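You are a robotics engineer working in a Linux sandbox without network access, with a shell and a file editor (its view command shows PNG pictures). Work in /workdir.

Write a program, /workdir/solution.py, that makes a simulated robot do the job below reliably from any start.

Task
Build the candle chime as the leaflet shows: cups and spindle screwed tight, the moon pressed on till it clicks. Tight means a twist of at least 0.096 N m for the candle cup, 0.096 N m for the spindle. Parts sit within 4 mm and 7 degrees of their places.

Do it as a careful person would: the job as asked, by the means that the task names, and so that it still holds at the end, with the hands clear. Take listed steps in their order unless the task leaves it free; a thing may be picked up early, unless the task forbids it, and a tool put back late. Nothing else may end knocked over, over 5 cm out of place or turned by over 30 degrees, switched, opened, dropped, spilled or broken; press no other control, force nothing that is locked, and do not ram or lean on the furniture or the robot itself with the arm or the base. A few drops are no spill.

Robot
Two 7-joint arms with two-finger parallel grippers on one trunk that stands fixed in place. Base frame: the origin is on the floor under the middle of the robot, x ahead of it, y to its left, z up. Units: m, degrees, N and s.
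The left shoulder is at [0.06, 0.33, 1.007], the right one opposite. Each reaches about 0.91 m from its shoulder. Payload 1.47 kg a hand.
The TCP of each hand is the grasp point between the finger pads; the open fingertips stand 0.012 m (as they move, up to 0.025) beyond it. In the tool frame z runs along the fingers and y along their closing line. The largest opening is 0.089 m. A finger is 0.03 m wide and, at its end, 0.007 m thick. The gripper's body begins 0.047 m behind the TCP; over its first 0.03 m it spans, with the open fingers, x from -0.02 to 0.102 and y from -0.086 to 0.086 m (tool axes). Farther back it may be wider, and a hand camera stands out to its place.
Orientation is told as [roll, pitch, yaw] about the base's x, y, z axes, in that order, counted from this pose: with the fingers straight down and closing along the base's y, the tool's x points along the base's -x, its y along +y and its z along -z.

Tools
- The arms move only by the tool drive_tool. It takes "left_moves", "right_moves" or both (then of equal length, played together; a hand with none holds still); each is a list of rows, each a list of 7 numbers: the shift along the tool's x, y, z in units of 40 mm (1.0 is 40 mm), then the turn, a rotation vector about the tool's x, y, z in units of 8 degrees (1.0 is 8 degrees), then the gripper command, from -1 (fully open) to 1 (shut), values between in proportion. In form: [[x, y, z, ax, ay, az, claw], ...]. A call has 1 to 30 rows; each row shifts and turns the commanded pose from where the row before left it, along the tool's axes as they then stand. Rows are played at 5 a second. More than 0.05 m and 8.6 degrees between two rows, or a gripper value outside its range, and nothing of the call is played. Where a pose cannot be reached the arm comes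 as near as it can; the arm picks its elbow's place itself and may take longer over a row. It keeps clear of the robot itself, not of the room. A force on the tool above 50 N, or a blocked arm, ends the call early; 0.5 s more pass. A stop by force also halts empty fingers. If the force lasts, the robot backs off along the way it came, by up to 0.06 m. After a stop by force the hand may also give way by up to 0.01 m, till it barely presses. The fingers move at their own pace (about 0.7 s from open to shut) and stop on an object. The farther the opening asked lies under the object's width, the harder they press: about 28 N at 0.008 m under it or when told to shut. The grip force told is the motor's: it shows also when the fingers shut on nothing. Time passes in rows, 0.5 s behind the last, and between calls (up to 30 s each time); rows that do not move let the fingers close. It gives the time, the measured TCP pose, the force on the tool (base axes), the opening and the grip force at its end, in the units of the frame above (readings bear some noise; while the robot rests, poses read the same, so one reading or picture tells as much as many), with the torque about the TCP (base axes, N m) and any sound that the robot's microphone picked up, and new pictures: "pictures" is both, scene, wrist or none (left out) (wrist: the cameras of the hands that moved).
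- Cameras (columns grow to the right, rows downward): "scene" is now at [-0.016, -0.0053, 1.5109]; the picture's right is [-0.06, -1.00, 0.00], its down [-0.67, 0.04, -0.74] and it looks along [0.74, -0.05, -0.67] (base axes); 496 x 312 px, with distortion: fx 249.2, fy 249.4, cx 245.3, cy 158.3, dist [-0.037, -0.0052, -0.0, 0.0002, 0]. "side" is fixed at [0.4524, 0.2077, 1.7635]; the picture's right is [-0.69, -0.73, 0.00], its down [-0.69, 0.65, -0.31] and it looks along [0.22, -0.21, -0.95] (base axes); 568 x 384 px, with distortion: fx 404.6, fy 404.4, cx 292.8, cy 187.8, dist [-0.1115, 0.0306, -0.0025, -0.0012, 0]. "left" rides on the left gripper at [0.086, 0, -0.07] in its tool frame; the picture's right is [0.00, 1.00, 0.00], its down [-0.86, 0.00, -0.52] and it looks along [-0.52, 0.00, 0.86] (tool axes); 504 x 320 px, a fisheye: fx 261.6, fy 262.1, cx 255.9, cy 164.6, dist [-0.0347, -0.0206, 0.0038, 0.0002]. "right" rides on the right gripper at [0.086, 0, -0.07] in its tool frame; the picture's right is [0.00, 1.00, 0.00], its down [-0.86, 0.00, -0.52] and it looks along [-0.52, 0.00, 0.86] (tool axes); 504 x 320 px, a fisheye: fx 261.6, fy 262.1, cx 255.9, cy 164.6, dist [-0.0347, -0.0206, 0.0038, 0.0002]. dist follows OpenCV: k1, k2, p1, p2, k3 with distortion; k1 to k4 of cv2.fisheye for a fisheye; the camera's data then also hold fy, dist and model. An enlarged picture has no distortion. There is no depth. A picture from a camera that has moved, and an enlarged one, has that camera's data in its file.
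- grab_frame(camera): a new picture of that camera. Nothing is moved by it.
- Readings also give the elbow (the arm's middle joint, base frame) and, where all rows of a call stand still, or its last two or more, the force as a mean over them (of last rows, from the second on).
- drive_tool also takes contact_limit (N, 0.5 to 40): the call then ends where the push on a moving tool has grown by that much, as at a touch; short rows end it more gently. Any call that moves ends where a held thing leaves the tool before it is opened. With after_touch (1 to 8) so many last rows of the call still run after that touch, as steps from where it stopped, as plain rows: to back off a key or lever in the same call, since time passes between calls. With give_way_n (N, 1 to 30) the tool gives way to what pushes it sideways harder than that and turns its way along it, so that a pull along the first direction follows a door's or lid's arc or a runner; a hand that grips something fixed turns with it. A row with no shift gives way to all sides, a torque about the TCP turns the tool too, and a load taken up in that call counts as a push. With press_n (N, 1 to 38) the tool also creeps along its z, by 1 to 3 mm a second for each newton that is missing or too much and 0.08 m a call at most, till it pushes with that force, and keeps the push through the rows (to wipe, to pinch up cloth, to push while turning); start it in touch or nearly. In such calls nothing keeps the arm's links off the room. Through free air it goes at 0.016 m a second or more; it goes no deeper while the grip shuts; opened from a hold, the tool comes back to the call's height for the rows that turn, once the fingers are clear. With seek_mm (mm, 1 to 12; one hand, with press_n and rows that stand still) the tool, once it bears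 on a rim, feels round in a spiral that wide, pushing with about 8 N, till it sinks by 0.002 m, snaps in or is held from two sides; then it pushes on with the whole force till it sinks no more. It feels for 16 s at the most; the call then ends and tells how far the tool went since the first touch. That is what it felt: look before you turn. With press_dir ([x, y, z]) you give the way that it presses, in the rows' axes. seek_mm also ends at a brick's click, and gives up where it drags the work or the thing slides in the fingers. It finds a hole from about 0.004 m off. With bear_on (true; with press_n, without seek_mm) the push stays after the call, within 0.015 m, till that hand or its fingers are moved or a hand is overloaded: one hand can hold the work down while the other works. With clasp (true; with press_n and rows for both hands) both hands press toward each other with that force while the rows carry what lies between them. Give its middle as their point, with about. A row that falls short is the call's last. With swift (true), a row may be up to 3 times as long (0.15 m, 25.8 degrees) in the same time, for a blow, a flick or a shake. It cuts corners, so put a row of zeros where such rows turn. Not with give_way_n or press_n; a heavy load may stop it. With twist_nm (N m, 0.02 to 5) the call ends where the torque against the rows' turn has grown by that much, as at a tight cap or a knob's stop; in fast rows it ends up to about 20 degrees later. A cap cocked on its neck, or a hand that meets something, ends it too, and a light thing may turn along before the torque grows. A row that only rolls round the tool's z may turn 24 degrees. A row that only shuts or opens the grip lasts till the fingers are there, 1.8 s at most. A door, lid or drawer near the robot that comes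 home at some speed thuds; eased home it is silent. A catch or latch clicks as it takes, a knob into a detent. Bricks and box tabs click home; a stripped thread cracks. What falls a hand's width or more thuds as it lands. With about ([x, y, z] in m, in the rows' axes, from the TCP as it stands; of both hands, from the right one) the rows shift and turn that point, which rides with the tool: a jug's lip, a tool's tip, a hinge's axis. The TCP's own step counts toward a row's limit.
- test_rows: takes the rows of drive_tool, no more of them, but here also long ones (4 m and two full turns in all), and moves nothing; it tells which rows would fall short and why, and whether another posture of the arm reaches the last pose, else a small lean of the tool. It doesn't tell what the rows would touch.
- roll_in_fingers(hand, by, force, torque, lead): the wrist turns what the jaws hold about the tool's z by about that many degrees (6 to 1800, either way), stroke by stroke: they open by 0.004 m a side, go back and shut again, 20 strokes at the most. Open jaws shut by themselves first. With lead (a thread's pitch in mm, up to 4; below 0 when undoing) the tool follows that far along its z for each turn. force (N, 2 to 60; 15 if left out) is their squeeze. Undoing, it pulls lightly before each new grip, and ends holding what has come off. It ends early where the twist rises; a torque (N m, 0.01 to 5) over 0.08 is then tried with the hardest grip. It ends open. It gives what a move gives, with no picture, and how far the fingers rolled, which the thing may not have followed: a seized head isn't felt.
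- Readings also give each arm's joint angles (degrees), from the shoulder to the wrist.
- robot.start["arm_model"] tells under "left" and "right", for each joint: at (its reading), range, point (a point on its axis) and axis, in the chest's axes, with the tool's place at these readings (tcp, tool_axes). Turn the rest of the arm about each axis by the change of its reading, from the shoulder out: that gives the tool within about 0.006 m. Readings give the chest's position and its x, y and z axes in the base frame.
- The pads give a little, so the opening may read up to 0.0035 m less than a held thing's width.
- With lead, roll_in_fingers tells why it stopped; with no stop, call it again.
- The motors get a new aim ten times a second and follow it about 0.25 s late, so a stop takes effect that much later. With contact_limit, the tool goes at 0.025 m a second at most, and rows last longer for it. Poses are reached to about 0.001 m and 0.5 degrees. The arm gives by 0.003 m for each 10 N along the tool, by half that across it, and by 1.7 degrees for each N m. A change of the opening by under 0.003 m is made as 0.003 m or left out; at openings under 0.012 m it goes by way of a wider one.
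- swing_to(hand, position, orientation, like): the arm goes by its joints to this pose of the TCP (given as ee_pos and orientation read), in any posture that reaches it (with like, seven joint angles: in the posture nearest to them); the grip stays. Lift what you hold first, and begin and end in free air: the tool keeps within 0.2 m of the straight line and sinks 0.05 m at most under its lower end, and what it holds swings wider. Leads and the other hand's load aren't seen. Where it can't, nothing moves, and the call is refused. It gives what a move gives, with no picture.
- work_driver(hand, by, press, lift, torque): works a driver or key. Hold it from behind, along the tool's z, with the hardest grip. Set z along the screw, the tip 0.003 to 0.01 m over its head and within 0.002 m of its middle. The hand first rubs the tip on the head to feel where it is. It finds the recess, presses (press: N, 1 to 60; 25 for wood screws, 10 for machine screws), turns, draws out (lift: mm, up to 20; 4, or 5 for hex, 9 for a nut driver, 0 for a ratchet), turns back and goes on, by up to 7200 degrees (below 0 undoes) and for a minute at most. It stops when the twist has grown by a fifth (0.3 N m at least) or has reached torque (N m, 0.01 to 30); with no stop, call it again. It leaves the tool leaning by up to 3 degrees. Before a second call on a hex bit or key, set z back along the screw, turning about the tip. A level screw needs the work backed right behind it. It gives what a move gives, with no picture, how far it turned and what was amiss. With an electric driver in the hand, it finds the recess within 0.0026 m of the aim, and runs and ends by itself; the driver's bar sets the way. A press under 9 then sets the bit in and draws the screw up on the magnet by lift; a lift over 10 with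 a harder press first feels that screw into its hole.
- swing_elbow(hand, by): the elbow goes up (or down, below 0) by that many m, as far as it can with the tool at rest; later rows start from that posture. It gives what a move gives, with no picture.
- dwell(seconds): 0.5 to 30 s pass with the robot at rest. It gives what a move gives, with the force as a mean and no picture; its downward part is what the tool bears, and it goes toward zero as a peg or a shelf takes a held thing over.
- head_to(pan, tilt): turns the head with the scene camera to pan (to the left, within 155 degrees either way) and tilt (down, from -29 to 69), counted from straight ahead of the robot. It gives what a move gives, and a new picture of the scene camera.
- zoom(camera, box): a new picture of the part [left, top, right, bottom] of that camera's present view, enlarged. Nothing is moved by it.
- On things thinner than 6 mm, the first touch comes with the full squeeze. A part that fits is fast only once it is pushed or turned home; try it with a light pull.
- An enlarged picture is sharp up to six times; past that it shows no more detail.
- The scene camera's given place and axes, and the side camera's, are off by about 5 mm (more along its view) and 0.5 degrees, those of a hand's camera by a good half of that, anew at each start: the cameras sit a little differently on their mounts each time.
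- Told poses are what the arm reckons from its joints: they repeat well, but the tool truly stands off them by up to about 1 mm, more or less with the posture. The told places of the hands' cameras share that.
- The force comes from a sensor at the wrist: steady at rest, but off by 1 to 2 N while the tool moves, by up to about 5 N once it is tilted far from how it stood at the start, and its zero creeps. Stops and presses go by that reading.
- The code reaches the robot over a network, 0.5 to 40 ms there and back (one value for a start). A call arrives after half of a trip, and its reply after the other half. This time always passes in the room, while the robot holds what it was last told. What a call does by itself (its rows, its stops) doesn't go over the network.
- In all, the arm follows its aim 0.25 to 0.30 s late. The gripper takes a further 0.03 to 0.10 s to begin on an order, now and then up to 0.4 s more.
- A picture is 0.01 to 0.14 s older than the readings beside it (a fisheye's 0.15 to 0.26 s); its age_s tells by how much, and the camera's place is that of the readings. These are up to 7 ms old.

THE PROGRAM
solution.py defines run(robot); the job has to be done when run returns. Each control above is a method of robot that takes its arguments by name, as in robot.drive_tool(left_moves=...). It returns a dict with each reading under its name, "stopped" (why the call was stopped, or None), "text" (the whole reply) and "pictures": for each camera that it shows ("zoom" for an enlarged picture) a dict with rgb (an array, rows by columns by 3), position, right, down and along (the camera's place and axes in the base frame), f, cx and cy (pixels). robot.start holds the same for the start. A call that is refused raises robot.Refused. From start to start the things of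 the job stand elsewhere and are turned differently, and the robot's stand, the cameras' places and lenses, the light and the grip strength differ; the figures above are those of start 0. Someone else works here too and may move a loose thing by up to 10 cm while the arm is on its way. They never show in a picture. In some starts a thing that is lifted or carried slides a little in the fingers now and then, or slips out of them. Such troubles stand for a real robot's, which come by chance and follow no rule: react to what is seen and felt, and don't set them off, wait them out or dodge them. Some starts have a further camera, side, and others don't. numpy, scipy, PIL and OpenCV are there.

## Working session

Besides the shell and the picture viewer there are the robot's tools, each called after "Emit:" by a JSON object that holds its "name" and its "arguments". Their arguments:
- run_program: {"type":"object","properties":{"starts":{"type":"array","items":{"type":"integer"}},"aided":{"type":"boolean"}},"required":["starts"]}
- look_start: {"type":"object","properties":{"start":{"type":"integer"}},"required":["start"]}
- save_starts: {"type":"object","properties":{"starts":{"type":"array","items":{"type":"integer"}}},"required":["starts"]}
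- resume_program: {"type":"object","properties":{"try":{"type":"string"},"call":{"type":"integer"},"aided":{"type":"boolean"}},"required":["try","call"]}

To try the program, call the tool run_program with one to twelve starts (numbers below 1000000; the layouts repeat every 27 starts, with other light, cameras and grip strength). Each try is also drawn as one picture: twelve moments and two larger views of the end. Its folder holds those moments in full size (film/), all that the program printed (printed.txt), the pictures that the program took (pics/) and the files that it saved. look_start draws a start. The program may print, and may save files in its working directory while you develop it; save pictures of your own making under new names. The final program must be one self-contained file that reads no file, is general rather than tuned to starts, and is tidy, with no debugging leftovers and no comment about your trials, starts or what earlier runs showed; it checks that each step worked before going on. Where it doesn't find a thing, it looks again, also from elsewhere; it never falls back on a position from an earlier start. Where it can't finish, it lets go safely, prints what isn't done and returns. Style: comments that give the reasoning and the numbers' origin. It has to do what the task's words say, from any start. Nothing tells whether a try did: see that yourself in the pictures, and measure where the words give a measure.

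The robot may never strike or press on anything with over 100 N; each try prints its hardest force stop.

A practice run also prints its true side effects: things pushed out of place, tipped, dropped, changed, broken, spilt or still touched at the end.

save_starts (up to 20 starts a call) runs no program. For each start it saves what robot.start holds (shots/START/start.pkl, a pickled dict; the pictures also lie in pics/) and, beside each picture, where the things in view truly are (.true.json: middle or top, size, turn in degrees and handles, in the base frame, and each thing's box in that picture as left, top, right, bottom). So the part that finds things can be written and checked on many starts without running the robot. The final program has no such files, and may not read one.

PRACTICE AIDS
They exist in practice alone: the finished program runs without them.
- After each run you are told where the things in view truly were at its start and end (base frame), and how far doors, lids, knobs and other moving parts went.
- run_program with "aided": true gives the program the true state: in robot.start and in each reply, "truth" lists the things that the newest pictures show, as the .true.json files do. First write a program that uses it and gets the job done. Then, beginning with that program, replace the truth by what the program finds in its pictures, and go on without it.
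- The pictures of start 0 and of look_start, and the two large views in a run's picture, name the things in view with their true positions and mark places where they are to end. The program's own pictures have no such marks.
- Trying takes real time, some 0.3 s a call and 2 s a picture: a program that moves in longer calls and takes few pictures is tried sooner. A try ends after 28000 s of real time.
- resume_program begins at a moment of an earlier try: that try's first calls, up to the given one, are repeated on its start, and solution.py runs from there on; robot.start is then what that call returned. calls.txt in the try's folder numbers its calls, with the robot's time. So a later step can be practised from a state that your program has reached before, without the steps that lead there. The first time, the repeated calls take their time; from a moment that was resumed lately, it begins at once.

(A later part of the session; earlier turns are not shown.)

```bash
cd /workdir; cat src/c_vision.py
```

```text
# -------------------------------------------------------------------- vision

# Steps in colour are taken as a share of the brightness, so that an edge is as strong in the shade as in the light.
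DARK = 25           # added to all levels, or the grain in black would count as edges
SPREAD = {"mat": 0.04, "table": 0.04, "wood": 0.05, "silver": 0.06, "brass": 0.12}     # of each colour's chroma
FAINT_EDGE = 0.04   # the share per pixel at which an edge counts half: four times the grain


class Link:
    """A rigid transform: its nominal value and a correction that pictures can find."""

    def __init__(self, nominal):
        self.nominal, self.correction = nominal, np.zeros(6)

    @property
    def pose(self):
        return self.nominal @ shift(self.correction)

    def accept(self):
        """Takes the corrected value as the nominal one."""
        self.nominal, self.correction = self.pose, np.zeros(6)


def leeway(mm=0, degrees=0):
    """How uncertain a link is along and about its three axes."""
    return np.r_[np.broadcast_to(mm, 3) * MM, np.broadcast_to(degrees, 3) * DEG]


class Chain:
    """Something placed by links in series, which it may share with other things."""

    def pose_with(self, changes):
        T = np.eye(4)
        for link in self.links:
            T = T @ link.nominal @ shift(link.correction + changes.get(link, 0))
        return T

    @property
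    def pose(self):
        return self.pose_with({})

    def twists(self, link):
        """How the link's six corrections move the world: columns of (velocity at the origin, rotation)."""
        T = np.eye(4)
        for each in self.links[:self.links.index(link)]:
            T = T @ each.pose
        R, pivot = (T @ link.nominal)[:3, :3], (T @ link.pose)[:3, 3]
        return np.block([[R, np.cross(pivot, R.T).T], [np.zeros((3, 3)), R]])


class Thing(Chain):
    def __init__(self, kind, links, mesh=None):
        self.kind, self.links, self.mesh = kind, links, mesh or kind.mesh
        self.sunk = 0           # mm that it must rise along its axis to be out of what it stands in or on

    @property
    def middle(self):
        return apply(self.pose, self.mesh.middle[None])[0]

    @property
    def skin(self):
        return apply(self.pose, self.mesh.skin)

    @property
    def triangles(self):
        return apply(self.pose, self.mesh.triangles)


def camera_pose(picture):
    axes = np.c_[picture["right"], picture["down"], picture["along"]]
    return pose(picture["position"], Rotation.from_matrix(axes).as_matrix())


def sample(image, pixels):
    """The image's values at the pixels; zero outside it."""
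    # OpenCV takes a table of pixels with under 32767 rows and columns.
    count = pixels.size // 2
    table = np.resize(pixels.astype(np.float32), (count // 256 + 1, 256, 2))
    values = cv2.remap(image, table, None, cv2.INTER_LINEAR).reshape((-1,) + image.shape[2:])
    return values[:count].reshape(pixels.shape[:-1] + image.shape[2:])


class View(Chain):
    """An enlarged (so undistorted) picture. Its links: where the hand or head stood, then those of the camera."""

    def __init__(self, picture, links, screens, palette):
        self.links, self.palette = links, palette
        self.rgb, self.f, self.centre = picture["rgb"], picture["f"], np.array([picture["cx"], picture["cy"]])
        self.image = cv2.GaussianBlur(self.rgb.astype(np.float32) + DARK, (0, 0), 1.0)
        self.free, self.fields = np.ones(self.rgb.shape[:2], np.float32), {}
        self.update()
        self.screens = screens[length(screens.mean(1) - self.eye) > 0.04]   # the hands, but not this camera's housing

    def update(self):
        T = self.pose
        self.eye, self.axes = T[:3, 3], T[:3, :3]

    def pixels(self, points):
        q = (points - self.eye) @ self.axes
        return q[..., :2] / np.maximum(q[..., 2:], MM) * self.f + self.centre

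    def rays(self, pixels):
        return np.c_[(pixels - self.centre) / self.f, np.ones(len(pixels))] @ self.axes.T

    def shows(self, pixels, border=3):
        return ((pixels > border) & (pixels < np.array(self.rgb.shape[1::-1]) - 1 - border)).all(-1)

    def hidden(self, points, triangles):
        """Which points lie behind a triangle, by more than the 0.6 mm that a surface hides its own outline."""
        rays, corners = unit(points - self.eye), triangles - self.eye
        normals = np.cross(corners[:, 1] - corners[:, 0], corners[:, 2] - corners[:, 0])
        offsets = dot(normals, corners[:, 0])
        seen, spots = self.pixels(triangles), self.pixels(points)
        use = (offsets < 0) & (seen.max(1) >= spots.min(0)).all(1) & (seen.min(1) <= spots.max(0)).all(1)
        corners, normals, offsets = corners[use], normals[use], offsets[use]
        within = np.ones((len(rays), len(corners)), bool)
        for k in range(3):
            within &= rays @ unit(np.cross(corners[:, k], corners[:, k - 1])).T > -1e-7
        i, j = np.nonzero(within)
        slope = np.minimum(dot(rays[i], normals[j]), -1e-15)
        behind = length(points[i] - self.eye) - offsets[j] / slope
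        covered = (behind > 0.6 * MM) & (behind * -slope > 0.05 * MM * length(normals[j]))
        return np.isin(np.arange(len(rays)), i[covered])

    def outline(self, mesh, T, screens, most):
        """Indices of edge pieces that this view should show, evenly spread over the picture."""
        i = mesh.edges_from(apply(inverse(T), self.eye[None])[0])
        points = apply(T, mesh.points[i])
        pixels = self.pixels(points)
        run = np.cumsum(length(self.pixels(points + mesh.along[i] @ T[:3, :3].T) - pixels) * self.shows(pixels))
        if len(run) == 0 or run[-1] < 10:
            return i[:0]
        k = np.unique(np.searchsorted(run, np.arange(1, run[-1], max(2, run[-1] / most))))
        return i[k] if screens is None else i[k[~self.hidden(points[k], screens)]]

    def screens_of(self, things):
        return np.concatenate([self.screens, *(thing.triangles for thing in things)])

    @cached_property
    def chroma(self):
        """Log of red over green and of green over blue: the same in light and shade, and shifted as one by a cast."""
        return -np.diff(np.log(self.image), axis=2)

    @cached_property
    def paint(self):
        """For each colour of the palette, and for "other", how likely each pixel is of it."""
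        fits = {name: np.exp(-0.5 * (length(self.chroma - colour) / SPREAD[name]) ** 2) for name, colour in self.palette.items()}
        fits["other"] = np.full(self.free.shape, 0.01)
        return {name: (fit / sum(fits.values())).astype(np.float32) for name, fit in fits.items()}

    def painted(self, colour, points):
        """How likely the picture shows the colour at the points; where it shows them not, an even guess."""
        pixels = self.pixels(points)
        return 0.4 + sample(self.free, pixels) * (sample(self.paint[colour], pixels) - 0.4)

    @cached_property
    def edges(self):
        """The picture's edges as thin lines, with their direction as a doubled angle."""
        dx, dy = (cv2.Sobel(self.image, cv2.CV_32F, *d, scale=1 / 8) / self.image for d in ((1, 0), (0, 1)))
        doubled = ((dx + 1j * dy) ** 2).sum(2)
        strength, across = np.abs(doubled), np.exp(0.5j * np.angle(doubled))
        here, step = np.indices(strength.shape)[::-1].transpose(1, 2, 0), np.dstack([across.real, across.imag])
        ridge = (strength >= sample(strength, here + step)) & (strength > sample(strength, here - step))
        return np.dstack([doubled.real, doubled.imag]) * (ridge / (strength + FAINT_EDGE ** 2))[..., None]

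    def field(self, blur):
        """The unexplained edges, spread by the blur, and where the picture is still unexplained."""
        if blur not in self.fields:
            spread = cv2.GaussianBlur(self.edges * self.free[..., None], (0, 0), blur) * blur * 2.5
            self.fields[blur] = np.dstack([spread, self.free]).astype(np.float32)
        return self.fields[blur]

    def explain(self, triangles):
        """Blanks these triangles, and 3 pixels round them for the blur of their edges."""
        covered = np.zeros(self.free.shape, np.uint8)
        for corners in self.pixels(triangles[((triangles - self.eye) @ self.axes[:, 2] > 0.01).all(1)]):
            cv2.fillConvexPoly(covered, np.rint(corners).astype(np.int32), 1)
        self.free, self.fields = self.free * (1 - cv2.dilate(covered, np.ones((7, 7), np.uint8))), {}

    def agreement(self, mesh, pieces, T, blur):
        """Per piece, how well the picture has an edge there that runs its way.

        That is 1 at best and about 0 on clutter; a piece that is out of sight counts a little over clutter.
        """
        pixels = self.pixels(apply(T, mesh.points[pieces]))
        x, y = np.moveaxis(unit(self.pixels(apply(T, mesh.points[pieces] + mesh.along[pieces])) - pixels), -1, 0)
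        found = sample(self.field(blur), pixels)
        return np.clip((y * y - x * x) * found[..., 0] - 2 * x * y * found[..., 1], -0.3, 1) + 0.1 * (1 - found[..., 2])

    def edges_across(self, pixels, normals, reach):
        """Along each normal: the places of the steps in colour, and their strengths from 0 to 1."""
        k = np.arange(-reach - 2, reach + 3)
        path, along = pixels[:, None] + normals[:, None] * k[:, None], normals[:, None] @ [[0, -1], [1, 0]]
        colour = sum(sample(self.image, path + side * along) for side in (-2, 0, 2)) / 3
        # A step and its two neighbours are divided by the same brightness, lest the peak slide to the dark side.
        change, level = (colour[:, 2:] - colour[:, :-2]) / 2, np.maximum(colour[:, 2:-2], DARK)
        before, at, after = (length(step / level) for step in (change[:, :-2], change[:, 1:-1], change[:, 2:]))
        peak = (at > before) & (at >= after) & self.shows(path[:, 2:-2], 4)
        places = k[2:-2] + peak * (before - after) / np.minimum(2 * (before - 2 * at + after), -1e-9)
        return places, peak * at ** 2 / (at ** 2 + FAINT_EDGE ** 2)


class Camera(Chain):
    def __init__(self, robot, name, stand):
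        self.robot, self.name, self.lens = robot, name, robot.start["pictures"][name]
        # The error of the mount comes first, so that it turns about the TCP.
        self.mount, self.palette = Link(np.eye(4)), {}
        self.links = [self.mount, Link(inverse(stand) @ camera_pose(self.lens))]

    def shoot(self, stand, points, screens):
        """An enlarged picture that takes in the points. The lens's distortion is small enough for a margin to cover."""
        q = apply(inverse(stand.pose @ self.pose), points)
        off_axis = np.minimum(angle(q, UP), 80) * DEG
        radius = self.lens["f"] * (off_axis if self.lens.get("model") == "fisheye" else np.tan(off_axis))
        pixels = unit(q[:, :2]) * radius[:, None] + (self.lens["cx"], self.lens["cy"])
        size = np.array(self.lens["rgb"].shape[1::-1])
        # A box under a sixth of the picture shows no more detail.
        half = np.clip(np.ptp(pixels, axis=0) / 2 + 5, size / 12, size / 2)
        middle = np.clip((pixels.min(0) + pixels.max(0)) / 2, half, size - half)
        reply = self.robot.zoom(camera=self.name, box=np.rint(np.r_[middle - half, middle + half]).astype(int).tolist())
        return View(reply["pictures"]["zoom"], [stand, *self.links], screens, self.palette)


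def scan(thing, views, ranges, around=()):
    """Searches the links, within their ranges, for where the thing's outline meets the most edges.

    Gives the blur used, in pixels: the result is good to about that.
    """
    links, span = list(ranges), np.concatenate(list(ranges.values()))
    outlines = [(view, view.outline(thing.mesh, thing.pose, view.screens_of([thing, *around]), 150)) for view in views]
    outlines = [(view, pieces) for view, pieces in outlines if len(pieces)]
    if not outlines:
        return 1
    # About eight blurs to the range, so that the first random samples can't all miss the peak.
    reach = max(span.reshape(-1, 6)[:, :3].max(), span.reshape(-1, 6)[:, 3:].max() * thing.mesh.radius)
    blurs = [int(np.clip(reach * view.f / length(thing.middle - view.eye) / 8, 2, 8)) for view, _ in outlines]

    def cost(rows, _):
        T = thing.pose_with(dict(zip(links, np.split(rows * span, len(links), axis=1))))
        scores = [view.agreement(thing.mesh, pieces, T, blur) for (view, pieces), blur in zip(outlines, blurs)]
        return 0.02 * dot(rows, rows * (span > 0)) - np.hstack(scores).mean(1)

    best, _ = search(cost, -np.ones(len(span)), np.ones(len(span)), seeds=[np.zeros(len(span))])
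    for link, change in zip(links, np.split(best * span, len(links))):
        link.correction = link.correction + change
    return max(blurs)


def scan_spin(thing, views, span, around=()):
    """Tries the thing at steps of spin about its own z. Each needs its own outline, unlike small shifts."""
    link, step = thing.links[-1], min(5, 1.5 * MM / thing.mesh.radius / DEG * 2)
    start, spins, scores = link.pose, np.arange(-span, span + step / 2, step), []
    for degrees in spins:
        link.nominal, link.correction = start @ turn(z=degrees), np.zeros(6)
        found = [view.agreement(thing.mesh, view.outline(thing.mesh, thing.pose, view.screens_of([thing, *around]), 400),
                                thing.pose, 3) for view in views if view.shows(view.pixels(thing.middle), -200)]
        scores.append(np.concatenate([[0], *found]).mean())
    link.nominal = start @ turn(z=spins[np.argmax(scores)])


def adjust(things, views, leeways, width=4, around=()):
    """Corrects the links named in leeways so that the things' outlines lie on the pictures' edges.

    Each outline point is drawn to the edges across it, the nearer the more; the
    width of that pull shrinks from the given one to a pixel, so that shadows and
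    reflections close by drop out. A leeway is a standard deviation about the
    link's nominal value. Gives, for each thing, the share of its outline that
    then lies on an edge, and the number of outline points.
    """
    links, sigma = list(leeways), np.concatenate(list(leeways.values()))
    while True:
        rows, places, strengths, owners = [], [], [], []
        for view in views:
            screens = view.screens_of([*things, *around])
            for number, thing in enumerate(things):
                T = thing.pose
                pieces = view.outline(thing.mesh, T, screens, 500)
                if not len(pieces):
                    continue
                points = apply(T, thing.mesh.points[pieces])
                pixels = view.pixels(points)
                normals = unit(view.pixels(points + thing.mesh.along[pieces] @ T[:3, :3].T) - pixels) @ [[0, 1], [-1, 0]]
                # Pixels along the normal for each metre that the point moves, then for each twist.
                pull = np.c_[normals * view.f, -dot(normals, pixels - view.centre)] @ view.axes.T
                pull /= ((points - view.eye) @ view.axes[:, 2])[:, None]
                pull = np.c_[pull, np.cross(points, pull)]
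                rows.append(np.hstack([pull @ thing.twists(link) if link in thing.links else
                                       -pull @ view.twists(link) if link in view.links else 0 * pull for link in links]))
                place, strength = view.edges_across(pixels, normals, int(2.5 * width) + 2)
                places.append(place), strengths.append(strength), owners.append(np.full(len(pieces), number))
        if not rows:
            return [(0, 0)] * len(things)
        J, places, strengths, owners = np.vstack(rows) * sigma, *map(np.concatenate, (places, strengths, owners))
        before = np.concatenate([link.correction for link in links]) / np.where(sigma > 0, sigma, np.inf)
        change = np.zeros(len(sigma))
        for w in np.repeat(np.maximum([width, 0.7 * width, 0.5 * width], 0.8), 3):
            miss = places - (J @ change)[:, None]
            weight = strengths * np.exp(-0.5 * (miss / w) ** 2)
            weight /= (weight.sum(1, keepdims=True) + 0.15) * (2 * w) ** 2
            change += np.linalg.solve((J.T * weight.sum(1)) @ J + np.eye(len(sigma)),
                                      J.T @ dot(weight, miss) - before - change)
        for link, step in zip(links, np.split(change * sigma, len(links))):
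            link.correction = link.correction + step
        for view in views:
            view.update()
        if width <= 1.5:
            met = (strengths * np.exp(-0.5 * ((places - (J @ change)[:, None]) / 1.5) ** 2)).max(1)
            return [(met[owners == n].sum() / max(1, (owners == n).sum()), (owners == n).sum()) for n in range(len(things))]
        width = max(1.5, width / 2)


def locate(thing, views, span, around=()):
    """Finds the thing within a span of its last link, keeps what it found, and gives the share of outline seen."""
    link = thing.links[-1]
    blur = scan(thing, views, {link: span}, around)
    link.accept()
    share, _ = adjust([thing], views, {link: span / 2}, 1.5 * blur, around)[0]
    link.accept()
    return share


# ------------------------------------------------------------------- finding

# In pictures from afar a part has a likeness of 0.15 to 0.6, by what hides it; the best false match about 0.1.
LIKELY, SURE = 0.1, 0.3


def rests(kind):
    """The ways that the kind rests on level ground: its pose, and the turn after which that looks the same."""
    if kind.holder:
        yield move(z=kind.raised * MM), kind.period
    for spun, tilt in kind.lies:
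        T = turn(x=tilt) @ turn(z=spun)
        x, y, _ = apply(T, kind.mesh.middle[None])[0] * (tilt > 0)
        yield move(-x, -y, -apply(T, kind.mesh.skin)[:, 2].min()) @ T, 360 if tilt % 180 else kind.period


def slack(thing, mm):
    """A leeway in which no point of the thing moves by much more than so many mm."""
    degrees = min(15, mm * MM / thing.mesh.radius / DEG)
    return leeway(mm, (degrees, degrees, degrees * (thing.kind.period > 0)))


def likeness(kind, T, views, blur=1, around=None):
    """For a stack of nearby poses: the share of outline on edges, times the share of skin in the right colour.

    Given the things around, only what they and the thing itself leave in sight counts; else it is a quick guess.
    """
    mesh, middle, edges, colours = kind.mesh, T[len(T) // 2], [], []
    for view in views:
        skin, screens = mesh.skin[::len(mesh.skin) // (30 if around is None else 200) + 1], None
        if around is not None:
            screens = np.concatenate([view.screens_of(around), apply(middle, mesh.triangles)])
            skin = skin[~view.hidden(apply(middle, skin), screens)]
        pieces = view.outline(mesh, middle, screens, 40 if around is None else 200)
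        if len(pieces) and len(skin):
            edges.append(view.agreement(mesh, pieces, T, blur).mean(1))
            colours.append(view.painted(kind.colour, apply(T, skin)).mean(1))
    # What few views show is less sure.
    return np.sum(edges, 0) * np.sum(colours, 0) / (len(edges) + 0.3) ** 2 + np.zeros(len(T))


def seek(kind, views, spots, around, refuted=()):
    """The likeliest thing of this kind that rests on one of the spots and is still unexplained; None if none is likely.

    A match counts less where a closer look has refuted one before.
    """
    tints = [cv2.GaussianBlur(view.paint[kind.colour] * view.free, (0, 0), 5) for view in views]
    best, most = None, LIKELY
    for rest, period in rests(kind):
        # Only where the views show its colour round its middle is it worth trying each turn.
        middles = spots + (rest @ (0, 0, kind.mesh.middle[2], 1))[2] * UP
        tint = sum(sample(image, view.pixels(middles)) for view, image in zip(views, tints))
        tint /= sum(sample(view.free, view.pixels(middles)) for view in views) + 0.5
        some, found = spots[tint > max(0.12, np.sort(tint)[-1500])], []
        # Within a tile the outline is much the same from spot to spot.
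        tiles = np.floor(some[:, :2] / 0.08) @ (1, 100)
        yaws = np.arange(0, max(period, 1), min(20, 6 * MM / kind.mesh.radius / DEG))
        for tile in np.unique(tiles):
            poses = pose(some[tiles == tile]) @ turn(z=yaws[:, None]) @ rest
            watching = [view for view in views if view.shows(view.pixels(poses[0, 0, :3, 3]), -50)]
            scores = np.array([likeness(kind, T, watching, 3) for T in poses])
            found.append((scores.max(), poses.reshape(-1, 4, 4)[scores.argmax()]))
        for _, T in sorted(found, key=lambda each: -each[0])[:4]:
            thing = Thing(kind, [Link(T)])
            locate(thing, views, slack(thing, 4), around)
            score = likeness(kind, thing.pose[None], views, around=around)[0] * (0.8 if rest[2, 2] < -0.9 else 1)
            score *= 0.7 ** sum(other.kind is kind and length(other.middle - thing.middle) < 0.01 for other in refuted)
            if score > most:
                best, most = thing, score
        if most > SURE:
            break
    if best: best.score = most
    return best
```

```bash
cd /workdir; cat src/d_arm.py
```

```text
# ---------------------------------------------------------------------- arms

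WIDEST = 89             # mm: the grippers' largest opening
ROW = (0.04, 8)         # drive_tool's units of shift and turn; also the longest row used here
SETTLE = 3              # rows that stand still before a picture: the arm is 0.3 s late, the picture 0.26 s old
STAND_OFF = 55 * MM     # from here the hand's camera sees a part past the fingertips
UPPER_ARM, FOREARM, WRIST_OFFSET, HAND_LENGTH = 0.2977, 0.3512, 0.076, 0.247    # from robot.start["arm_model"]
FOREARM_KINK = 12.75    # the forearm's own axis lies this far under the line from elbow to wrist
OPEN_FINGERS = Mesh(*[box(14.7, 3.9, -25.6, 11.8, (-0.5, y)) for y in (-48.5, 48.5)])     # as the hand's camera sees them
CORNERS = grid((0, 1), (0, 1), (0, 1))
CUBE = Mesh(box(0.5, 0.5, 0, 1, (0.5, 0.5))).triangles / MM


def tool_axes(heading, lean):
    """The tool with its x (the camera's side) at this bearing and its fingers leaned that way from straight down."""
    return turn(x=180, y=-lean, z=heading)


def fingertip(opening):
    """How far the fingertips stand beyond the TCP (mm): they swing on links of 55 mm, from 12 when open to 25."""
    return np.sqrt(55 ** 2 - (opening / 2 - 8.8) ** 2) - 30


def hand_boxes(opening):
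    """The hand as boxes (low and high corner, in the tool's frame) that count on both sides of y = 0.

    The sizes come from the gripper's description and from pictures that one hand took of the other.
    """
    h, t = opening / 2, fingertip(opening)
    boxes = [(-15, h, t - 11, 15, h + 7.5, t), (-15, h, t - 43, 15, h + 14, t - 11),                    # finger
             (-14, h + 3, t - 72, 14, h + 22, t - 43), (-8, h + 20, t - 72, 8, h + 34, t - 50),         # its root
             (-8, 35, t - 83 - 0.44 * h, 8, 54 + 0.76 * h, t - 61),                                     # its links
             (-23, -54, -62, 34, 54, -47), (-29, -54, -90, 37, 54, -62), (-38, -54, -165, 40, 54, -90),  # body
             (-58, -20, -122, -30, 20, -81), (-48, -48, -300, 48, 48, -165),                            # plug, wrist
             (73, -15, -104, 115, 15, -62), (38, -6, -128, 80, 6, -95)]                                 # camera
    return np.stack([np.stack([vector(*b[:3]) + 0 * vector(h), vector(*b[3:]) + 0 * vector(h)], -2) for b in boxes], -3) * MM


def solids(bodies):
    """Every box of the bodies, mirror images too, as a pose that also stretches the unit cube to it."""
    stretched = []
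    for T, boxes in bodies:
        for low, high in boxes:
            for y in {low[1], -high[1]}:
                stretched.append(T @ pose((low[0], y, low[2]), np.diag(high - low)))
    return np.array(stretched)


def filling(bodies, step=12 * MM):
    """Points that fill the bodies."""
    return np.concatenate([apply(S, grid(*(np.linspace(0, 1, 2 + int(side / step)) for side in length(S[:3, :3].T))))
                           for S in solids(bodies)])


def gaps(T, boxes, points):
    """For each pose of a body, how far each point lies outside its boxes (below 0 inside), along the freest axis."""
    x, y, z = np.moveaxis(inverse(T)[:, :3].astype(np.float32) @ np.c_[points, np.ones(len(points))].T.astype(np.float32), 1, 0)
    y, nearest = np.abs(y), np.inf
    middles, halves = (np.moveaxis(v, (-2, -1), (0, 1))[..., None].astype(np.float32)
                       for v in (boxes.mean(-2), np.ptp(boxes, axis=-2) / 2))
    for m, h in zip(middles, halves):
        nearest = np.minimum(nearest, np.maximum(np.maximum(abs(x - m[0]) - h[0], abs(y - m[1]) - h[1]), abs(z - m[2]) - h[2]))
    return nearest


class Space:
    """What a hand must keep clear of: the ground, and balls that are smallest near the places of work."""

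    def __init__(self, ground, points, places):
        def cells(p):
            far = length(p[:, None] - np.array(places)).min(1)
            return np.select([far < 0.03, far < 0.07, far < 0.15], [2, 4, 8], 16) * MM

        self.ground = ground or (lambda p: np.full(p.shape[:-1], -1.0))
        # The ground itself needs no balls, except along its steps.
        points = points[points[:, 2] > self.ground(points[:, None] + around(0, 3 * MM)).min(1) + 0.5 * MM]
        self.points = thinned(points, cells(points))
        self.radii, self.tree = (0.6 * cells(self.points)).astype(np.float32), KDTree(self.points)

    def clearance(self, arm, T, opening, laden=True):
        """For each of a stack of tool poses, the least gap of hand, forearm and load to anything."""
        least, opening = np.full(len(T), np.inf), np.broadcast_to(opening, len(T))
        for i in range(0, len(T), 32):
            rows = slice(i, i + 32)
            for frames, boxes in arm.bodies(T[rows], opening[rows])[:2 + laden]:
                corners = boxes[..., CORNERS, (0, 1, 2)].reshape(boxes.shape[:-3] + (-1, 3))
                corners = apply(frames, np.concatenate([corners, corners * (1, -1, 1)], -2))
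                least[rows] = np.min([least[rows], (corners[..., 2] - self.ground(corners)).min(1),
                                      (gaps(frames, boxes, self.points) - self.radii).min(1, initial=1)], 0)
        return least

    def room(self, points):
        """The gap from each point to the nearest ball."""
        distance, nearest = self.tree.query(points)
        return distance - self.radii[nearest]

    def blocked(self, eyes, target, near):
        """Per eye, the degrees by which a ball reaches into the cone of sight. Balls near the target don't count."""
        distance = length(self.points - target)
        rays, distance = unit(self.points - target)[distance > near], distance[distance > near]
        off = np.arccos(np.clip(unit(eyes - target) @ rays.T, -1, 1)) / DEG
        return ((12 - off) * (distance < length(eyes - target)[:, None])).max(1, initial=0)


class Arm:
    def __init__(self, robot, name):
        self.robot, self.name, self.reading = robot, name, robot.start
        self.shoulder = np.add(robot.start["arm_model"][name]["point"][1], robot.start["chest position"])
        self.aim, self.opening = self.told, WIDEST      # what the arm was last told to do
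        self.camera = Camera(robot, name, self.told)
        self.plan = None                                # set while the fingers are round a part
        self.load = None                                # the carried thing; its first link is where the tool stands

    def read(self, what):
        return np.array(self.reading[f"{self.name}_{what}"])

    @property
    def told(self):
        return move(*self.read("ee_pos")) @ turn(*self.read("orientation")) @ turn(y=180)

    @property
    def width(self):
        return self.read("width") / MM

    @property
    def holds(self):
        """Whether the fingers read the planned width, less what the pads give (3.5 mm at most; little on thin things)."""
        width = self.plan.grip.width
        return max(width - 4, width / 3) < self.width < width + 2

    @property
    def in_hand(self):
        """The load's pose in the tool's frame."""
        return inverse(self.load.links[0].pose) @ self.load.pose

    @property
    def home(self):
        """Over the table's near side, too high to hide anything on it from the head's camera."""
        return move(0.59, 1.2 * self.shoulder[1], self.shoulder[2] + 0.04) @ tool_axes(0, 0)

    def links(self, T):
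        """Elbow, wrist, the forearm's axis and the wrist offset's direction, with the elbow up as the arm keeps it."""
        z = T[..., :3, 2]
        flange = T[..., :3, 3] - HAND_LENGTH * z
        axis = flange - self.shoulder
        for _ in range(4):
            offset = unit(axis - dot(axis, z)[..., None] * z)
            wrist = flange - WRIST_OFFSET * offset
            span, out = length(wrist - self.shoulder)[..., None], unit(wrist - self.shoulder)
            up = unit(UP - out * out[..., 2:])
            rise = np.arccos(np.clip((UPPER_ARM ** 2 + span ** 2 - FOREARM ** 2) / (2 * UPPER_ARM * span), -1, 1))
            elbow = self.shoulder + UPPER_ARM * (np.cos(rise) * out + np.sin(rise) * up)
            fall = np.arcsin(np.clip(UPPER_ARM * np.sin(rise) / FOREARM, -1, 1)) + FOREARM_KINK * DEG
            axis = np.cos(fall) * out - np.sin(fall) * up
        return elbow, wrist, axis, offset

    def strain(self, T):
        """0 where the arm reaches the pose with ease, 1 at the edge of what it can follow, more beyond.

        The edges: the arm nearly stretched (0.649 m) or folded, the upper arm nearly upright or the wrist
        nearly straight (there joints spin wildly), and the two rolling joints near their stops at 175 degrees.
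        """
        elbow, wrist, axis, offset = self.links(T)
        z, span = T[..., :3, 2], length(wrist - self.shoulder)
        forward = dot(elbow - self.shoulder, unit((wrist - self.shoulder) * (1, 1, 0)))
        bend = angle(axis, z)
        forearm_roll = angle_about(axis, np.cross(UP, wrist - self.shoulder), np.cross(axis, z))
        hand_roll = angle_about(z, offset, T[..., :3, 0])
        return np.max([0 * span, (span - 0.585) / 0.04, (0.3 - span) / 0.05, (0.06 - forward) / 0.05,
                       (40 - bend) / 18, (bend - 130) / 20, (abs(forearm_roll) - 125) / 30, (abs(hand_roll) - 140) / 22], 0)

    def bodies(self, T, opening):
        """Hand, forearm and load as pairs of pose and boxes."""
        elbow, wrist, *_ = self.links(T)
        along = unit(elbow - wrist)
        across = unit(np.cross(UP, along))
        bodies = [(T, hand_boxes(opening)),
                  (pose(wrist, np.stack([along, across, np.cross(along, across)], -1)),
                   np.array([[(-0.05, -0.05, -0.05), (FOREARM, 0.05, 0.05)]]))]
        if self.load:
            half = np.ptp(self.load.mesh.skin, axis=0) / 2
            bodies.append((T @ self.in_hand @ pose(self.load.mesh.middle), np.array([[-half, half]])))
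        return bodies

    def play(self, poses=(), rest=0, **limits):
        """Drives through the poses, then stands still for some rows. Tells whether it got to the last one."""
        poses = np.array([self.aim, *poses])
        poses = np.concatenate([poses, np.repeat(poses[-1:], rest, 0)])
        poses[:, :3, 3] = poses[:, :3, 3].round(4)      # as the robot does after each row; else small steps get lost
        steps = inverse(poses[:-1]) @ poses[1:]
        rows = np.c_[steps[:, :3, 3] / ROW[0], rotvec(steps) / DEG / ROW[1], np.full(len(steps), 1 - 2 * self.opening / WIDEST)]
        for i in range(0, len(rows), 30):
            self.reading = self.robot.drive_tool(**{f"{self.name}_moves": rows[i:i + 30].tolist()}, **limits)
            self.aim = poses[min(i + 30, len(rows))]
            distance, twist = apart(self.aim, self.told)
            short = self.reading["stopped"] or distance > 4 * MM or twist > 2
            if short:
                self.aim = self.told
            if self.load and not self.holds:
                kind, self.load = self.load.kind, None
                raise Trouble(f"the {kind.name} has left the fingers")
            if short:
                return False
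        return True

    def slide(self, goal, step=ROW[0], rest=0, **limits):
        """A straight move; its speed is five steps a second."""
        return self.play(line(self.aim, goal, step), rest, **limits)

    def set_fingers(self, opening, then=(), **limits):
        """Moves the fingers and, once they are there, drives through the poses."""
        self.opening = float(opening)
        return self.play([self.aim, *then], **limits)

    def reach(self, plan, thing):
        """From standing off, puts the open fingers round the thing."""
        self.plan, goal = plan, thing.pose @ plan.hold
        self.slide(goal @ move(z=-0.85 * STAND_OFF))
        if not self.slide(goal, 4 * MM, contact_limit=5):
            raise Trouble(f"the fingers are stopped on their way to the {thing.kind.name}")

    def squeeze(self, then=(), **limits):
        """Shuts the fingers on the part; the full force comes 8 mm under its width."""
        self.set_fingers(max(0, self.plan.grip.width - 9), then, **limits)
        if not self.holds:
            raise Trouble(f"the fingers shut to {self.width:.0f} mm instead of {self.plan.grip.width:.0f}")

    def carry(self, kind):
        """Counts the part as riding with the tool. It can slip about the middle of where the pads bear."""
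        pads = pose(apply(inverse(self.plan.hold), self.plan.centre[None])[0])
        self.load = Thing(kind, [Link(self.told), Link(pads), Link(inverse(self.plan.hold @ pads))])

    def withdraw(self):
        """Opens the fingers and draws them back from the part."""
        opening, self.plan, self.load = self.plan.opening, None, None
        self.set_fingers(opening, line(self.aim, self.aim @ move(z=-STAND_OFF), 10 * MM), rest=SETTLE)

    def feel(self, point, after=()):
        """The force on the tool at rest, and its torque about the point, after driving through some poses."""
        self.play(after, rest=3)
        force = self.read("mean force")
        return force, self.read("torque") + np.cross(self.told[:3, 3] - point, force)

    def swing_home(self):
        """Goes home by the joints, into the posture that the strain is reckoned for. Needs free air on the way."""
        self.reading = self.robot.swing_to(hand=self.name, position=self.home[:3, 3].tolist(), orientation=[0, 0, 180],
                                           like=[-8, 20, 0, 85, 0, 75, -8])
        self.aim = self.told

    def raise_elbow(self):
        """Long moves let the elbow drift aside, where the joints' stops are not where the strain expects them."""
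        rise = self.links(self.aim)[0][2] - self.read("elbow")[2]
        if rise > 0.02:
            self.reading = self.robot.swing_elbow(hand=self.name, by=float(rise))

    def route(self, goal, space):
        """The corners of the quickest free way to the goal among random poses, by a lazily checked road map."""
        ends, opening = np.array([self.aim, goal]), self.width
        between = line(*ends, 0.005, 1)
        between = between[RANDOM.integers(len(between), size=60)]
        between[30:, :3, :3] = tool_axes(RANDOM.uniform(-130, 130, 30), RANDOM.uniform(0, 30, 30))[:, :3, :3]
        nodes = np.concatenate([ends, *(move(z=d) @ ends for d in (0.03, 0.08, 0.15)),
                                *(ends @ move(z=-d) for d in (0.04, 0.1)),
                                pose(RANDOM.uniform((-0.2, -0.1, -0.02), (0.03, 0.1, 0.16), (60, 3))) @ between])
        at_ends = space.clearance(self, ends, opening), np.maximum(self.strain(ends), 1)

        def penalty(poses):
            """A gap of 20 mm is wanted, since the arm cuts corners; near the ends, only as much as they leave."""
            distance, twist = apart(poses[:, None], ends)
            away = distance + twist * DEG * 0.05
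            wanted = np.minimum((at_ends[0] + 0.15 * away).min(1), 20 * MM)
            gap = space.clearance(self, poses, opening)
            fatal = (gap < np.minimum(wanted - MM, 3 * MM)) | (self.strain(poses) > (at_ends[1] - 3 * away).max(1).clip(1) + 0.05)
            return (np.maximum(wanted - gap, 0) / (6 * MM)) ** 2 + 1e4 * fatal

        nodes = nodes[(penalty(nodes) < 1e4) | (np.arange(len(nodes)) < 2)]
        distance, twist = apart(nodes[:, None], nodes)
        costs, checked = np.maximum(distance / ROW[0], twist / ROW[1]) + 2, set()
        while True:
            totals, previous = dijkstra(costs, indices=1, return_predecessors=True)
            path = [0]
            while path[-1] != 1:
                path.append(previous[path[-1]])
            unchecked = [edge for edge in itertools.pairwise(path) if edge not in checked]
            if totals[0] >= 1e4:
                return None
            if not unchecked:
                return nodes[path[1:]]
            i, j = unchecked[0]
            costs[i, j] = costs[j, i] = costs[i, j] + penalty(line(nodes[i], nodes[j], 0.012, 5)).sum()
            checked |= {(i, j), (j, i)}
```

```bash
cd /workdir; cat src/e_world.py
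```

```text
# --------------------------------------------------------------------- world

SEEN = 0.3      # the least share of a thing's outline on edges for it to count as there; a mirroring bell gives 0.4
POSE_ERROR = leeway(0.5, 0.08)  # how far a tool stands off its told pose: up to 1 mm, by the robot's description


class World:
    """The robot, and all that it knows of the table."""

    def __init__(self, robot):
        self.robot, self.arms = robot, [Arm(robot, "left"), Arm(robot, "right")]
        self.head_stand = camera_pose(robot.start["pictures"]["scene"])
        self.head = Camera(robot, "scene", self.head_stand)
        self.base, self.tray, self.table = None, None, 0.0
        self.built, self.loose, self.stands, self.clutter = [], [], [], np.zeros((0, 3))
        self.surveyed, self.refuted = False, []

    def other(self, arm):
        return self.arms[arm is self.arms[0]]

    @property
    def things(self):
        return [thing for thing in (self.base, *self.built, *self.stands, *self.loose) if thing]

    def ground(self, points):
        """The height of table, mat or base plate under the points.

        The leaflet stands behind the tray and walls may stand beside it: there the ground counts as rising steeply.
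        """
        height = np.full(points.shape[:-1], self.table)
        if self.tray:
            beyond = abs(apply(inverse(self.tray.pose), points)[..., :2]) - TRAY_HALF
            height += MAT_HEIGHT * (beyond < 0).all(-1)
            behind = (beyond[..., 0] - 0.03) * (points[..., 0] > self.tray.pose[0, 3])
            beside = np.minimum(beyond[..., 1] - 0.2, abs(points[..., 1]) - 0.52)
            height += 7 * np.maximum(behind, 0) + 20 * np.maximum(beside, 0)
        if self.base:
            height += PLATE[1] * (length(points[..., :2] - self.base.pose[:2, 3]) < PLATE[0])
        return height

    def space(self, places, arm=None, without=(), extra=()):
        """The obstacles round the places; with an arm named, the other arm is one of them."""
        points = [self.clutter, *extra, *(thing.skin for thing in [self.tray, *self.things] if thing and thing not in without)]
        if arm:
            other = self.other(arm)
            points.append(filling(other.bodies(other.aim, other.width)))
        return Space(self.ground, np.concatenate(points), places)

    def screens(self):
        """The hands' triangles."""
        boxes = solids([(arm.told, hand_boxes(arm.width)) for arm in self.arms])
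        return apply(boxes[:, None], CUBE).reshape(-1, 3, 3)

    def shoot(self, arm, points):
        """A picture of the points from the arm's camera or, with no arm, from the head's."""
        if arm is None:
            return self.head.shoot(Link(self.head_stand), points, self.screens())
        return arm.camera.shoot(Link(arm.told), points, self.screens())

    def travel(self, arm, goal, rest=SETTLE):
        """Takes the tool to the goal through free air."""
        for _ in range(3):
            distance, twist = apart(arm.told, goal)
            if distance < 1.5 * MM and twist < 1:
                return
            corners = arm.route(goal, self.space([arm.aim[:3, 3], goal[:3, 3]], arm))
            if corners is None:
                continue
            # A row that stands still at each corner lets the arm catch up.
            legs = [[*line(a, b, *ROW), b] for a, b in itertools.pairwise([arm.aim, *corners])]
            arrived = arm.play(sum(legs, [])[:-1], rest)
            arm.raise_elbow()
            arm.aim = arm.told
            if arrived:
                return
        raise Trouble(f"the {arm.name} hand finds no free way ({arm.reading['stopped']})")

    def viewpoint(self, arm, target, space, wish, near=0.03):
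        """A free tool pose whose camera sees the target, as the wish (a cost of tool pose and eye) likes best."""
        def tool(rows):
            heading, lean, tilt, down, aside, distance = rows.T
            T = tool_axes(heading, lean) @ turn(x=tilt)
            eye = target - (T @ turn(x=aside, y=-down))[:, :3, 2] * distance[:, None]
            return pose(eye - T[:, :3, :3] @ arm.camera.pose[:3, 3]) @ T, eye

        def cost(rows, bar):
            T, eye = tool(rows)
            distance, twist = apart(T, arm.aim)
            strain = arm.strain(T)
            total = wish(T, eye) + strain ** 2 + 100 * np.maximum(strain - 0.9, 0) + distance + twist / 200
            open_ = total < min(bar, 15)
            gap = space.clearance(arm, T[open_], arm.width)
            total[open_] += np.maximum(25 * MM - gap, 0) / MM + space.blocked(eye[open_], target, near) / 3
            return total + 100 * ~open_

        # The camera looks 31 degrees off the tool's z; from 12 to 40 the fingers are out of the way.
        rows, value = search(cost, (-180, -60, -60, 12, -25, 0.13), (180, 80, 60, 40, 25, 0.5))
        if value > 15:
            raise Trouble(f"the {arm.name} camera finds no view")
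        return tool(rows[None])[0][0]

    def go_home(self, arm):
        self.travel(arm, arm.home, rest=0)

    def find_base(self):
        """Finds the base's round plate with the head camera, at whatever height its size tells."""
        for pan in (0, 25, -25):
            self.head_stand = camera_pose(self.robot.head_to(pan=pan, tilt=47)["pictures"]["scene"])
            spots = grid(np.arange(0.4, 1, 0.008), np.arange(-0.5, 0.5, 0.008), np.arange(0.6, 0.95, 0.03))
            view = self.shoot(None, spots[::97])
            pieces = view.outline(BASE.mesh, pose(spots.mean(0)), None, 50)
            scores = [view.agreement(BASE.mesh, pieces, pose(some), 2).mean(1) for some in np.array_split(spots, 50)]
            base = Thing(BASE, [Link(pose(spots[np.concatenate(scores).argmax()]))])
            adjust([base], [view], {base.links[0]: leeway(50)})
            view = self.shoot(None, around(base.middle, 0.11))
            adjust([base], [view], {base.links[0]: leeway(50)}, width=8)
            scan_spin(base, [view], 45)
            if adjust([base], [view], {base.links[0]: leeway(20, (0, 0, 5))})[0][0] > 0.4:
                self.base, self.table = base, base.pose[2, 3] - MAT_HEIGHT
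                base.links[0].accept()
                return
        raise Trouble("the chime's base is not to be seen")

    def calibrate_hand(self, arm):
        """Finds where the hand's camera truly sits from where it sees the open fingers, and gives views of the base."""
        base, views = self.base, []
        ahead = bearing(base.middle - arm.shoulder)
        for heading, lean in ((-100, 35), (0, 20), (100, 10)):
            def wish(T, eye):
                return apart(T, tool_axes(ahead + heading * np.sign(ahead), lean))[1] / 10 + 20 * length(eye - base.middle)

            self.travel(arm, self.viewpoint(arm, base.middle, self.space([base.middle], arm), wish, near=0.2))
            views.append(self.shoot(arm, around(base.middle, 0.105)))
            if len(views) == 1:
                fingers = Thing(None, [Link(arm.told)], OPEN_FINGERS)
                tips = apply(arm.told, around(0, (0.02, 0.055, 0.015)))
                view = arm.camera.shoot(Link(arm.told), tips, np.zeros((0, 3, 3)))
                if locate(fingers, [view], leeway(10)) < 0.25:
                    raise Trouble(f"the {arm.name} camera does not see its fingers")
                arm.camera.mount.nominal = inverse(fingers.pose) @ arm.told @ arm.camera.mount.pose
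                views[0].update()
                locate(base, views, leeway(30, (0, 0, 1)))
        self.go_home(arm)
        return views

    def calibrate(self):
        """Finds base and tray, and with them how the three cameras truly sit on their mounts."""
        self.find_base()
        base, seen_by_head = self.base, self.base.pose
        # Till the table has been looked at, all that is up to 0.15 m over it counts as taken.
        self.clutter = base.middle + grid(np.arange(-0.2, 0.3, 0.02), np.arange(-0.5, 0.5, 0.02), [0.15])
        views = [view for arm in self.arms for view in self.calibrate_hand(arm)]
        # Only with the right mounts do views from a differently turned hand agree on the base.
        leeways = {base.links[0]: leeway(5, (0, 0, 2)), **{arm.camera.mount: leeway(0.5, 0.4) for arm in self.arms},
                   **{view.links[0]: POSE_ERROR for view in views}}
        if adjust([base], views, leeways, width=10)[0][0] < 0.4:
            raise Trouble("the cameras do not agree on the base")
        for link in leeways:
            link.accept()
        self.table = base.pose[2, 3] - MAT_HEIGHT
        self.head.mount.nominal = inverse(self.head_stand) @ base.pose @ inverse(seen_by_head) @ self.head_stand

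    def overview(self):
        """Pictures of the whole tray and the table round it: three from the head, and two from over it with each hand."""
        middle = (self.tray or self.base).pose[:3, 3]
        for arm in self.arms:
            self.go_home(arm)
        views = [self.shoot(None, around(middle + (-0.02, y, 0), (0.22, 0.1, 0))) for y in (0.26, 0, -0.26)]
        for arm in self.arms:
            for y in (0.35, 0.12):
                # A little elsewhere each time, so that what was hidden once comes into view.
                target = middle + (-0.01, np.sign(arm.shoulder[1]) * (y + RANDOM.uniform(-0.08, 0.04) * bool(self.tray)), 0)

                # From this height and lean the table's depth just fits between the fingers and the picture's top.
                def wish(T, eye):
                    return 40 * length(eye - target - 0.48 * UP) + apart(T, tool_axes(0, 18))[1] / 8

                self.travel(arm, self.viewpoint(arm, target, self.space([target], arm), wish, near=0.2))
                views.append(self.shoot(arm, around(target, (0.21, 0.17, 0))))
            self.go_home(arm)
        return views

    def spots(self, step):
        """Places on the ground where a part may lie: the tray, and the table in front and beside."""
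        x, y = TRAY_HALF
        spots = apply(self.tray.pose, vector(*grid(np.arange(-x - 0.06, x + 0.02, step), np.arange(-y - 0.16, y + 0.16, step)).T))
        spots[:, 2] = self.ground(spots)
        return spots

    def find_tray(self, views):
        """Finds the tray under the base. With it, learns the head camera's mount and how each camera sees the colours."""
        by_hands = [view for view in views if self.head.mount not in view.links]
        tray = Thing(TRAY, [Link(pose(self.base.pose[:3, 3]))])
        if locate(tray, by_hands, leeway((120, 120, 0), (0, 0, 5)), [self.base]) < 0.4:
            raise Trouble("the tray is not to be seen")
        adjust([tray, self.base], views, {tray.links[0]: leeway((3, 3, 0), (0, 0, 0.5)), self.head.mount: leeway(10, 1),
                                          **{view.links[0]: POSE_ERROR for view in by_hands}}, width=8)
        self.tray = tray
        spots = self.spots(0.01)
        for camera in (self.head, *(arm.camera for arm in self.arms)):
            for name, height in (("table", 0), ("mat", MAT_HEIGHT), ("brass", MAT_HEIGHT + PLATE[1])):
                points = spots[abs(spots[:, 2] - self.table - height) < MM]
                camera.palette[name] = np.median(np.concatenate([sample(view.chroma, view.pixels(points))[view.shows(view.pixels(points))]
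                                                                 for view in views if camera.mount in view.links]), 0)
            # Measured against the brass, so that a colour cast drops out.
            camera.palette.update(silver=camera.palette["brass"] - (0.19, 0.58), wood=camera.palette["brass"] - (0.02, 0.38))

    def take_stock(self, views):
        """Finds all that is not built in. What is still seen where it was needs no search."""
        def there(thing):
            others = [other for other in self.things if other is not thing]
            return likeness(thing.kind, thing.pose[None], views, 2, others)[0] > LIKELY

        def explain(thing):
            for view in views:
                view.explain(thing.triangles)

        def found(thing, among):
            among.append(thing)
            explain(thing)

        spots, slotted = self.spots(0.004), [kind for kind, _ in SLOTS.values()]
        self.stands = [stand for stand in self.stands if stand.kind is None or there(stand)]
        self.loose = [thing for thing in self.loose if thing.sunk and thing.kind not in slotted or not thing.sunk and there(thing)]
        for view in views:
            view.explain(view.screens_of([thing for thing in self.things if thing.kind not in SLOTS]))
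        for kind, (held_kind, slots) in SLOTS.items():
            stand = next((stand for stand in self.stands if stand.kind is kind), None)
            if stand is None:
                stand = seek(kind, views, spots[spots[:, 2] > self.table], self.things)
                if stand is None:
                    raise Trouble(f"the {kind.name} is not to be seen")
                self.stands.append(stand)
            for x in slots:
                thing = Thing(held_kind, [Link(stand.pose @ move(x * MM, 0, held_kind.raised * MM))])
                thing.sunk = held_kind.sunk
                if held_kind.period:
                    scan_spin(thing, views, held_kind.period / 2, [stand])
                # By its outline alone, since the stars mirror the wood.
                thing.score = adjust([thing], views, {thing.links[0]: slack(thing, 1)}, 2, self.things)[0][0]
                if thing.score > 0.5:
                    found(thing, self.loose)
            explain(stand)
        for kind, count in COUNTS.items():
            for _ in range(count - sum(thing.kind is kind for thing in self.things)):
                thing = seek(kind, views, spots, self.things, self.refuted)
                if thing is None:
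                    break
                found(thing, self.loose)
                T = thing.pose
                if kind.holder and angle(T[:3, 2], UP) < 20 and T[2, 3] - self.ground(T[None, :3, 3])[0] > (kind.raised - 4) * MM:
                    thing.sunk = kind.sunk
                    found(Thing(None, [Link(T)], kind.holder), self.stands)

        # What is left that is neither table nor mat, such as a cloth, counts as a heap 60 mm high.
        spots = self.spots(0.008) + 0.025 * UP
        pixels = [view.pixels(spots) for view in views]
        seen = sum(sample(view.free, p) for view, p in zip(views, pixels))
        odd = sum(sample(view.free * (1 - view.paint["table"] - view.paint["wood"] - view.paint["mat"]), p) for view, p in zip(views, pixels))
        spots = spots[(odd > np.maximum(1.5, 0.7 * seen)) & (spots[:, 0] > self.tray.pose[0, 3] - TRAY_HALF[0])]
        self.clutter = np.concatenate([spots + height * UP for height in (-0.015, 0, 0.015, 0.03)])

    def survey(self):
        """Looks over the whole table, unless nothing unforeseen has happened since the last time."""
        if self.surveyed:
            return
        views = self.overview()
        if self.tray is None:
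            self.find_tray(views)
        # The base stands loose too: it may have been pushed a little, or moved by 10 cm.
        base = self.base
        if locate(base, views, leeway((4, 4, 0), (0, 0, 3)), self.built) < SEEN:
            locate(base, views, leeway((110, 110, 0)))
            scan_spin(base, views, 45, self.built)
            if locate(base, views, leeway((4, 4, 0), (0, 0, 3)), self.built) < SEEN:
                raise Trouble("the base is not to be seen")
        self.take_stock(views)
        self.surveyed = True
```

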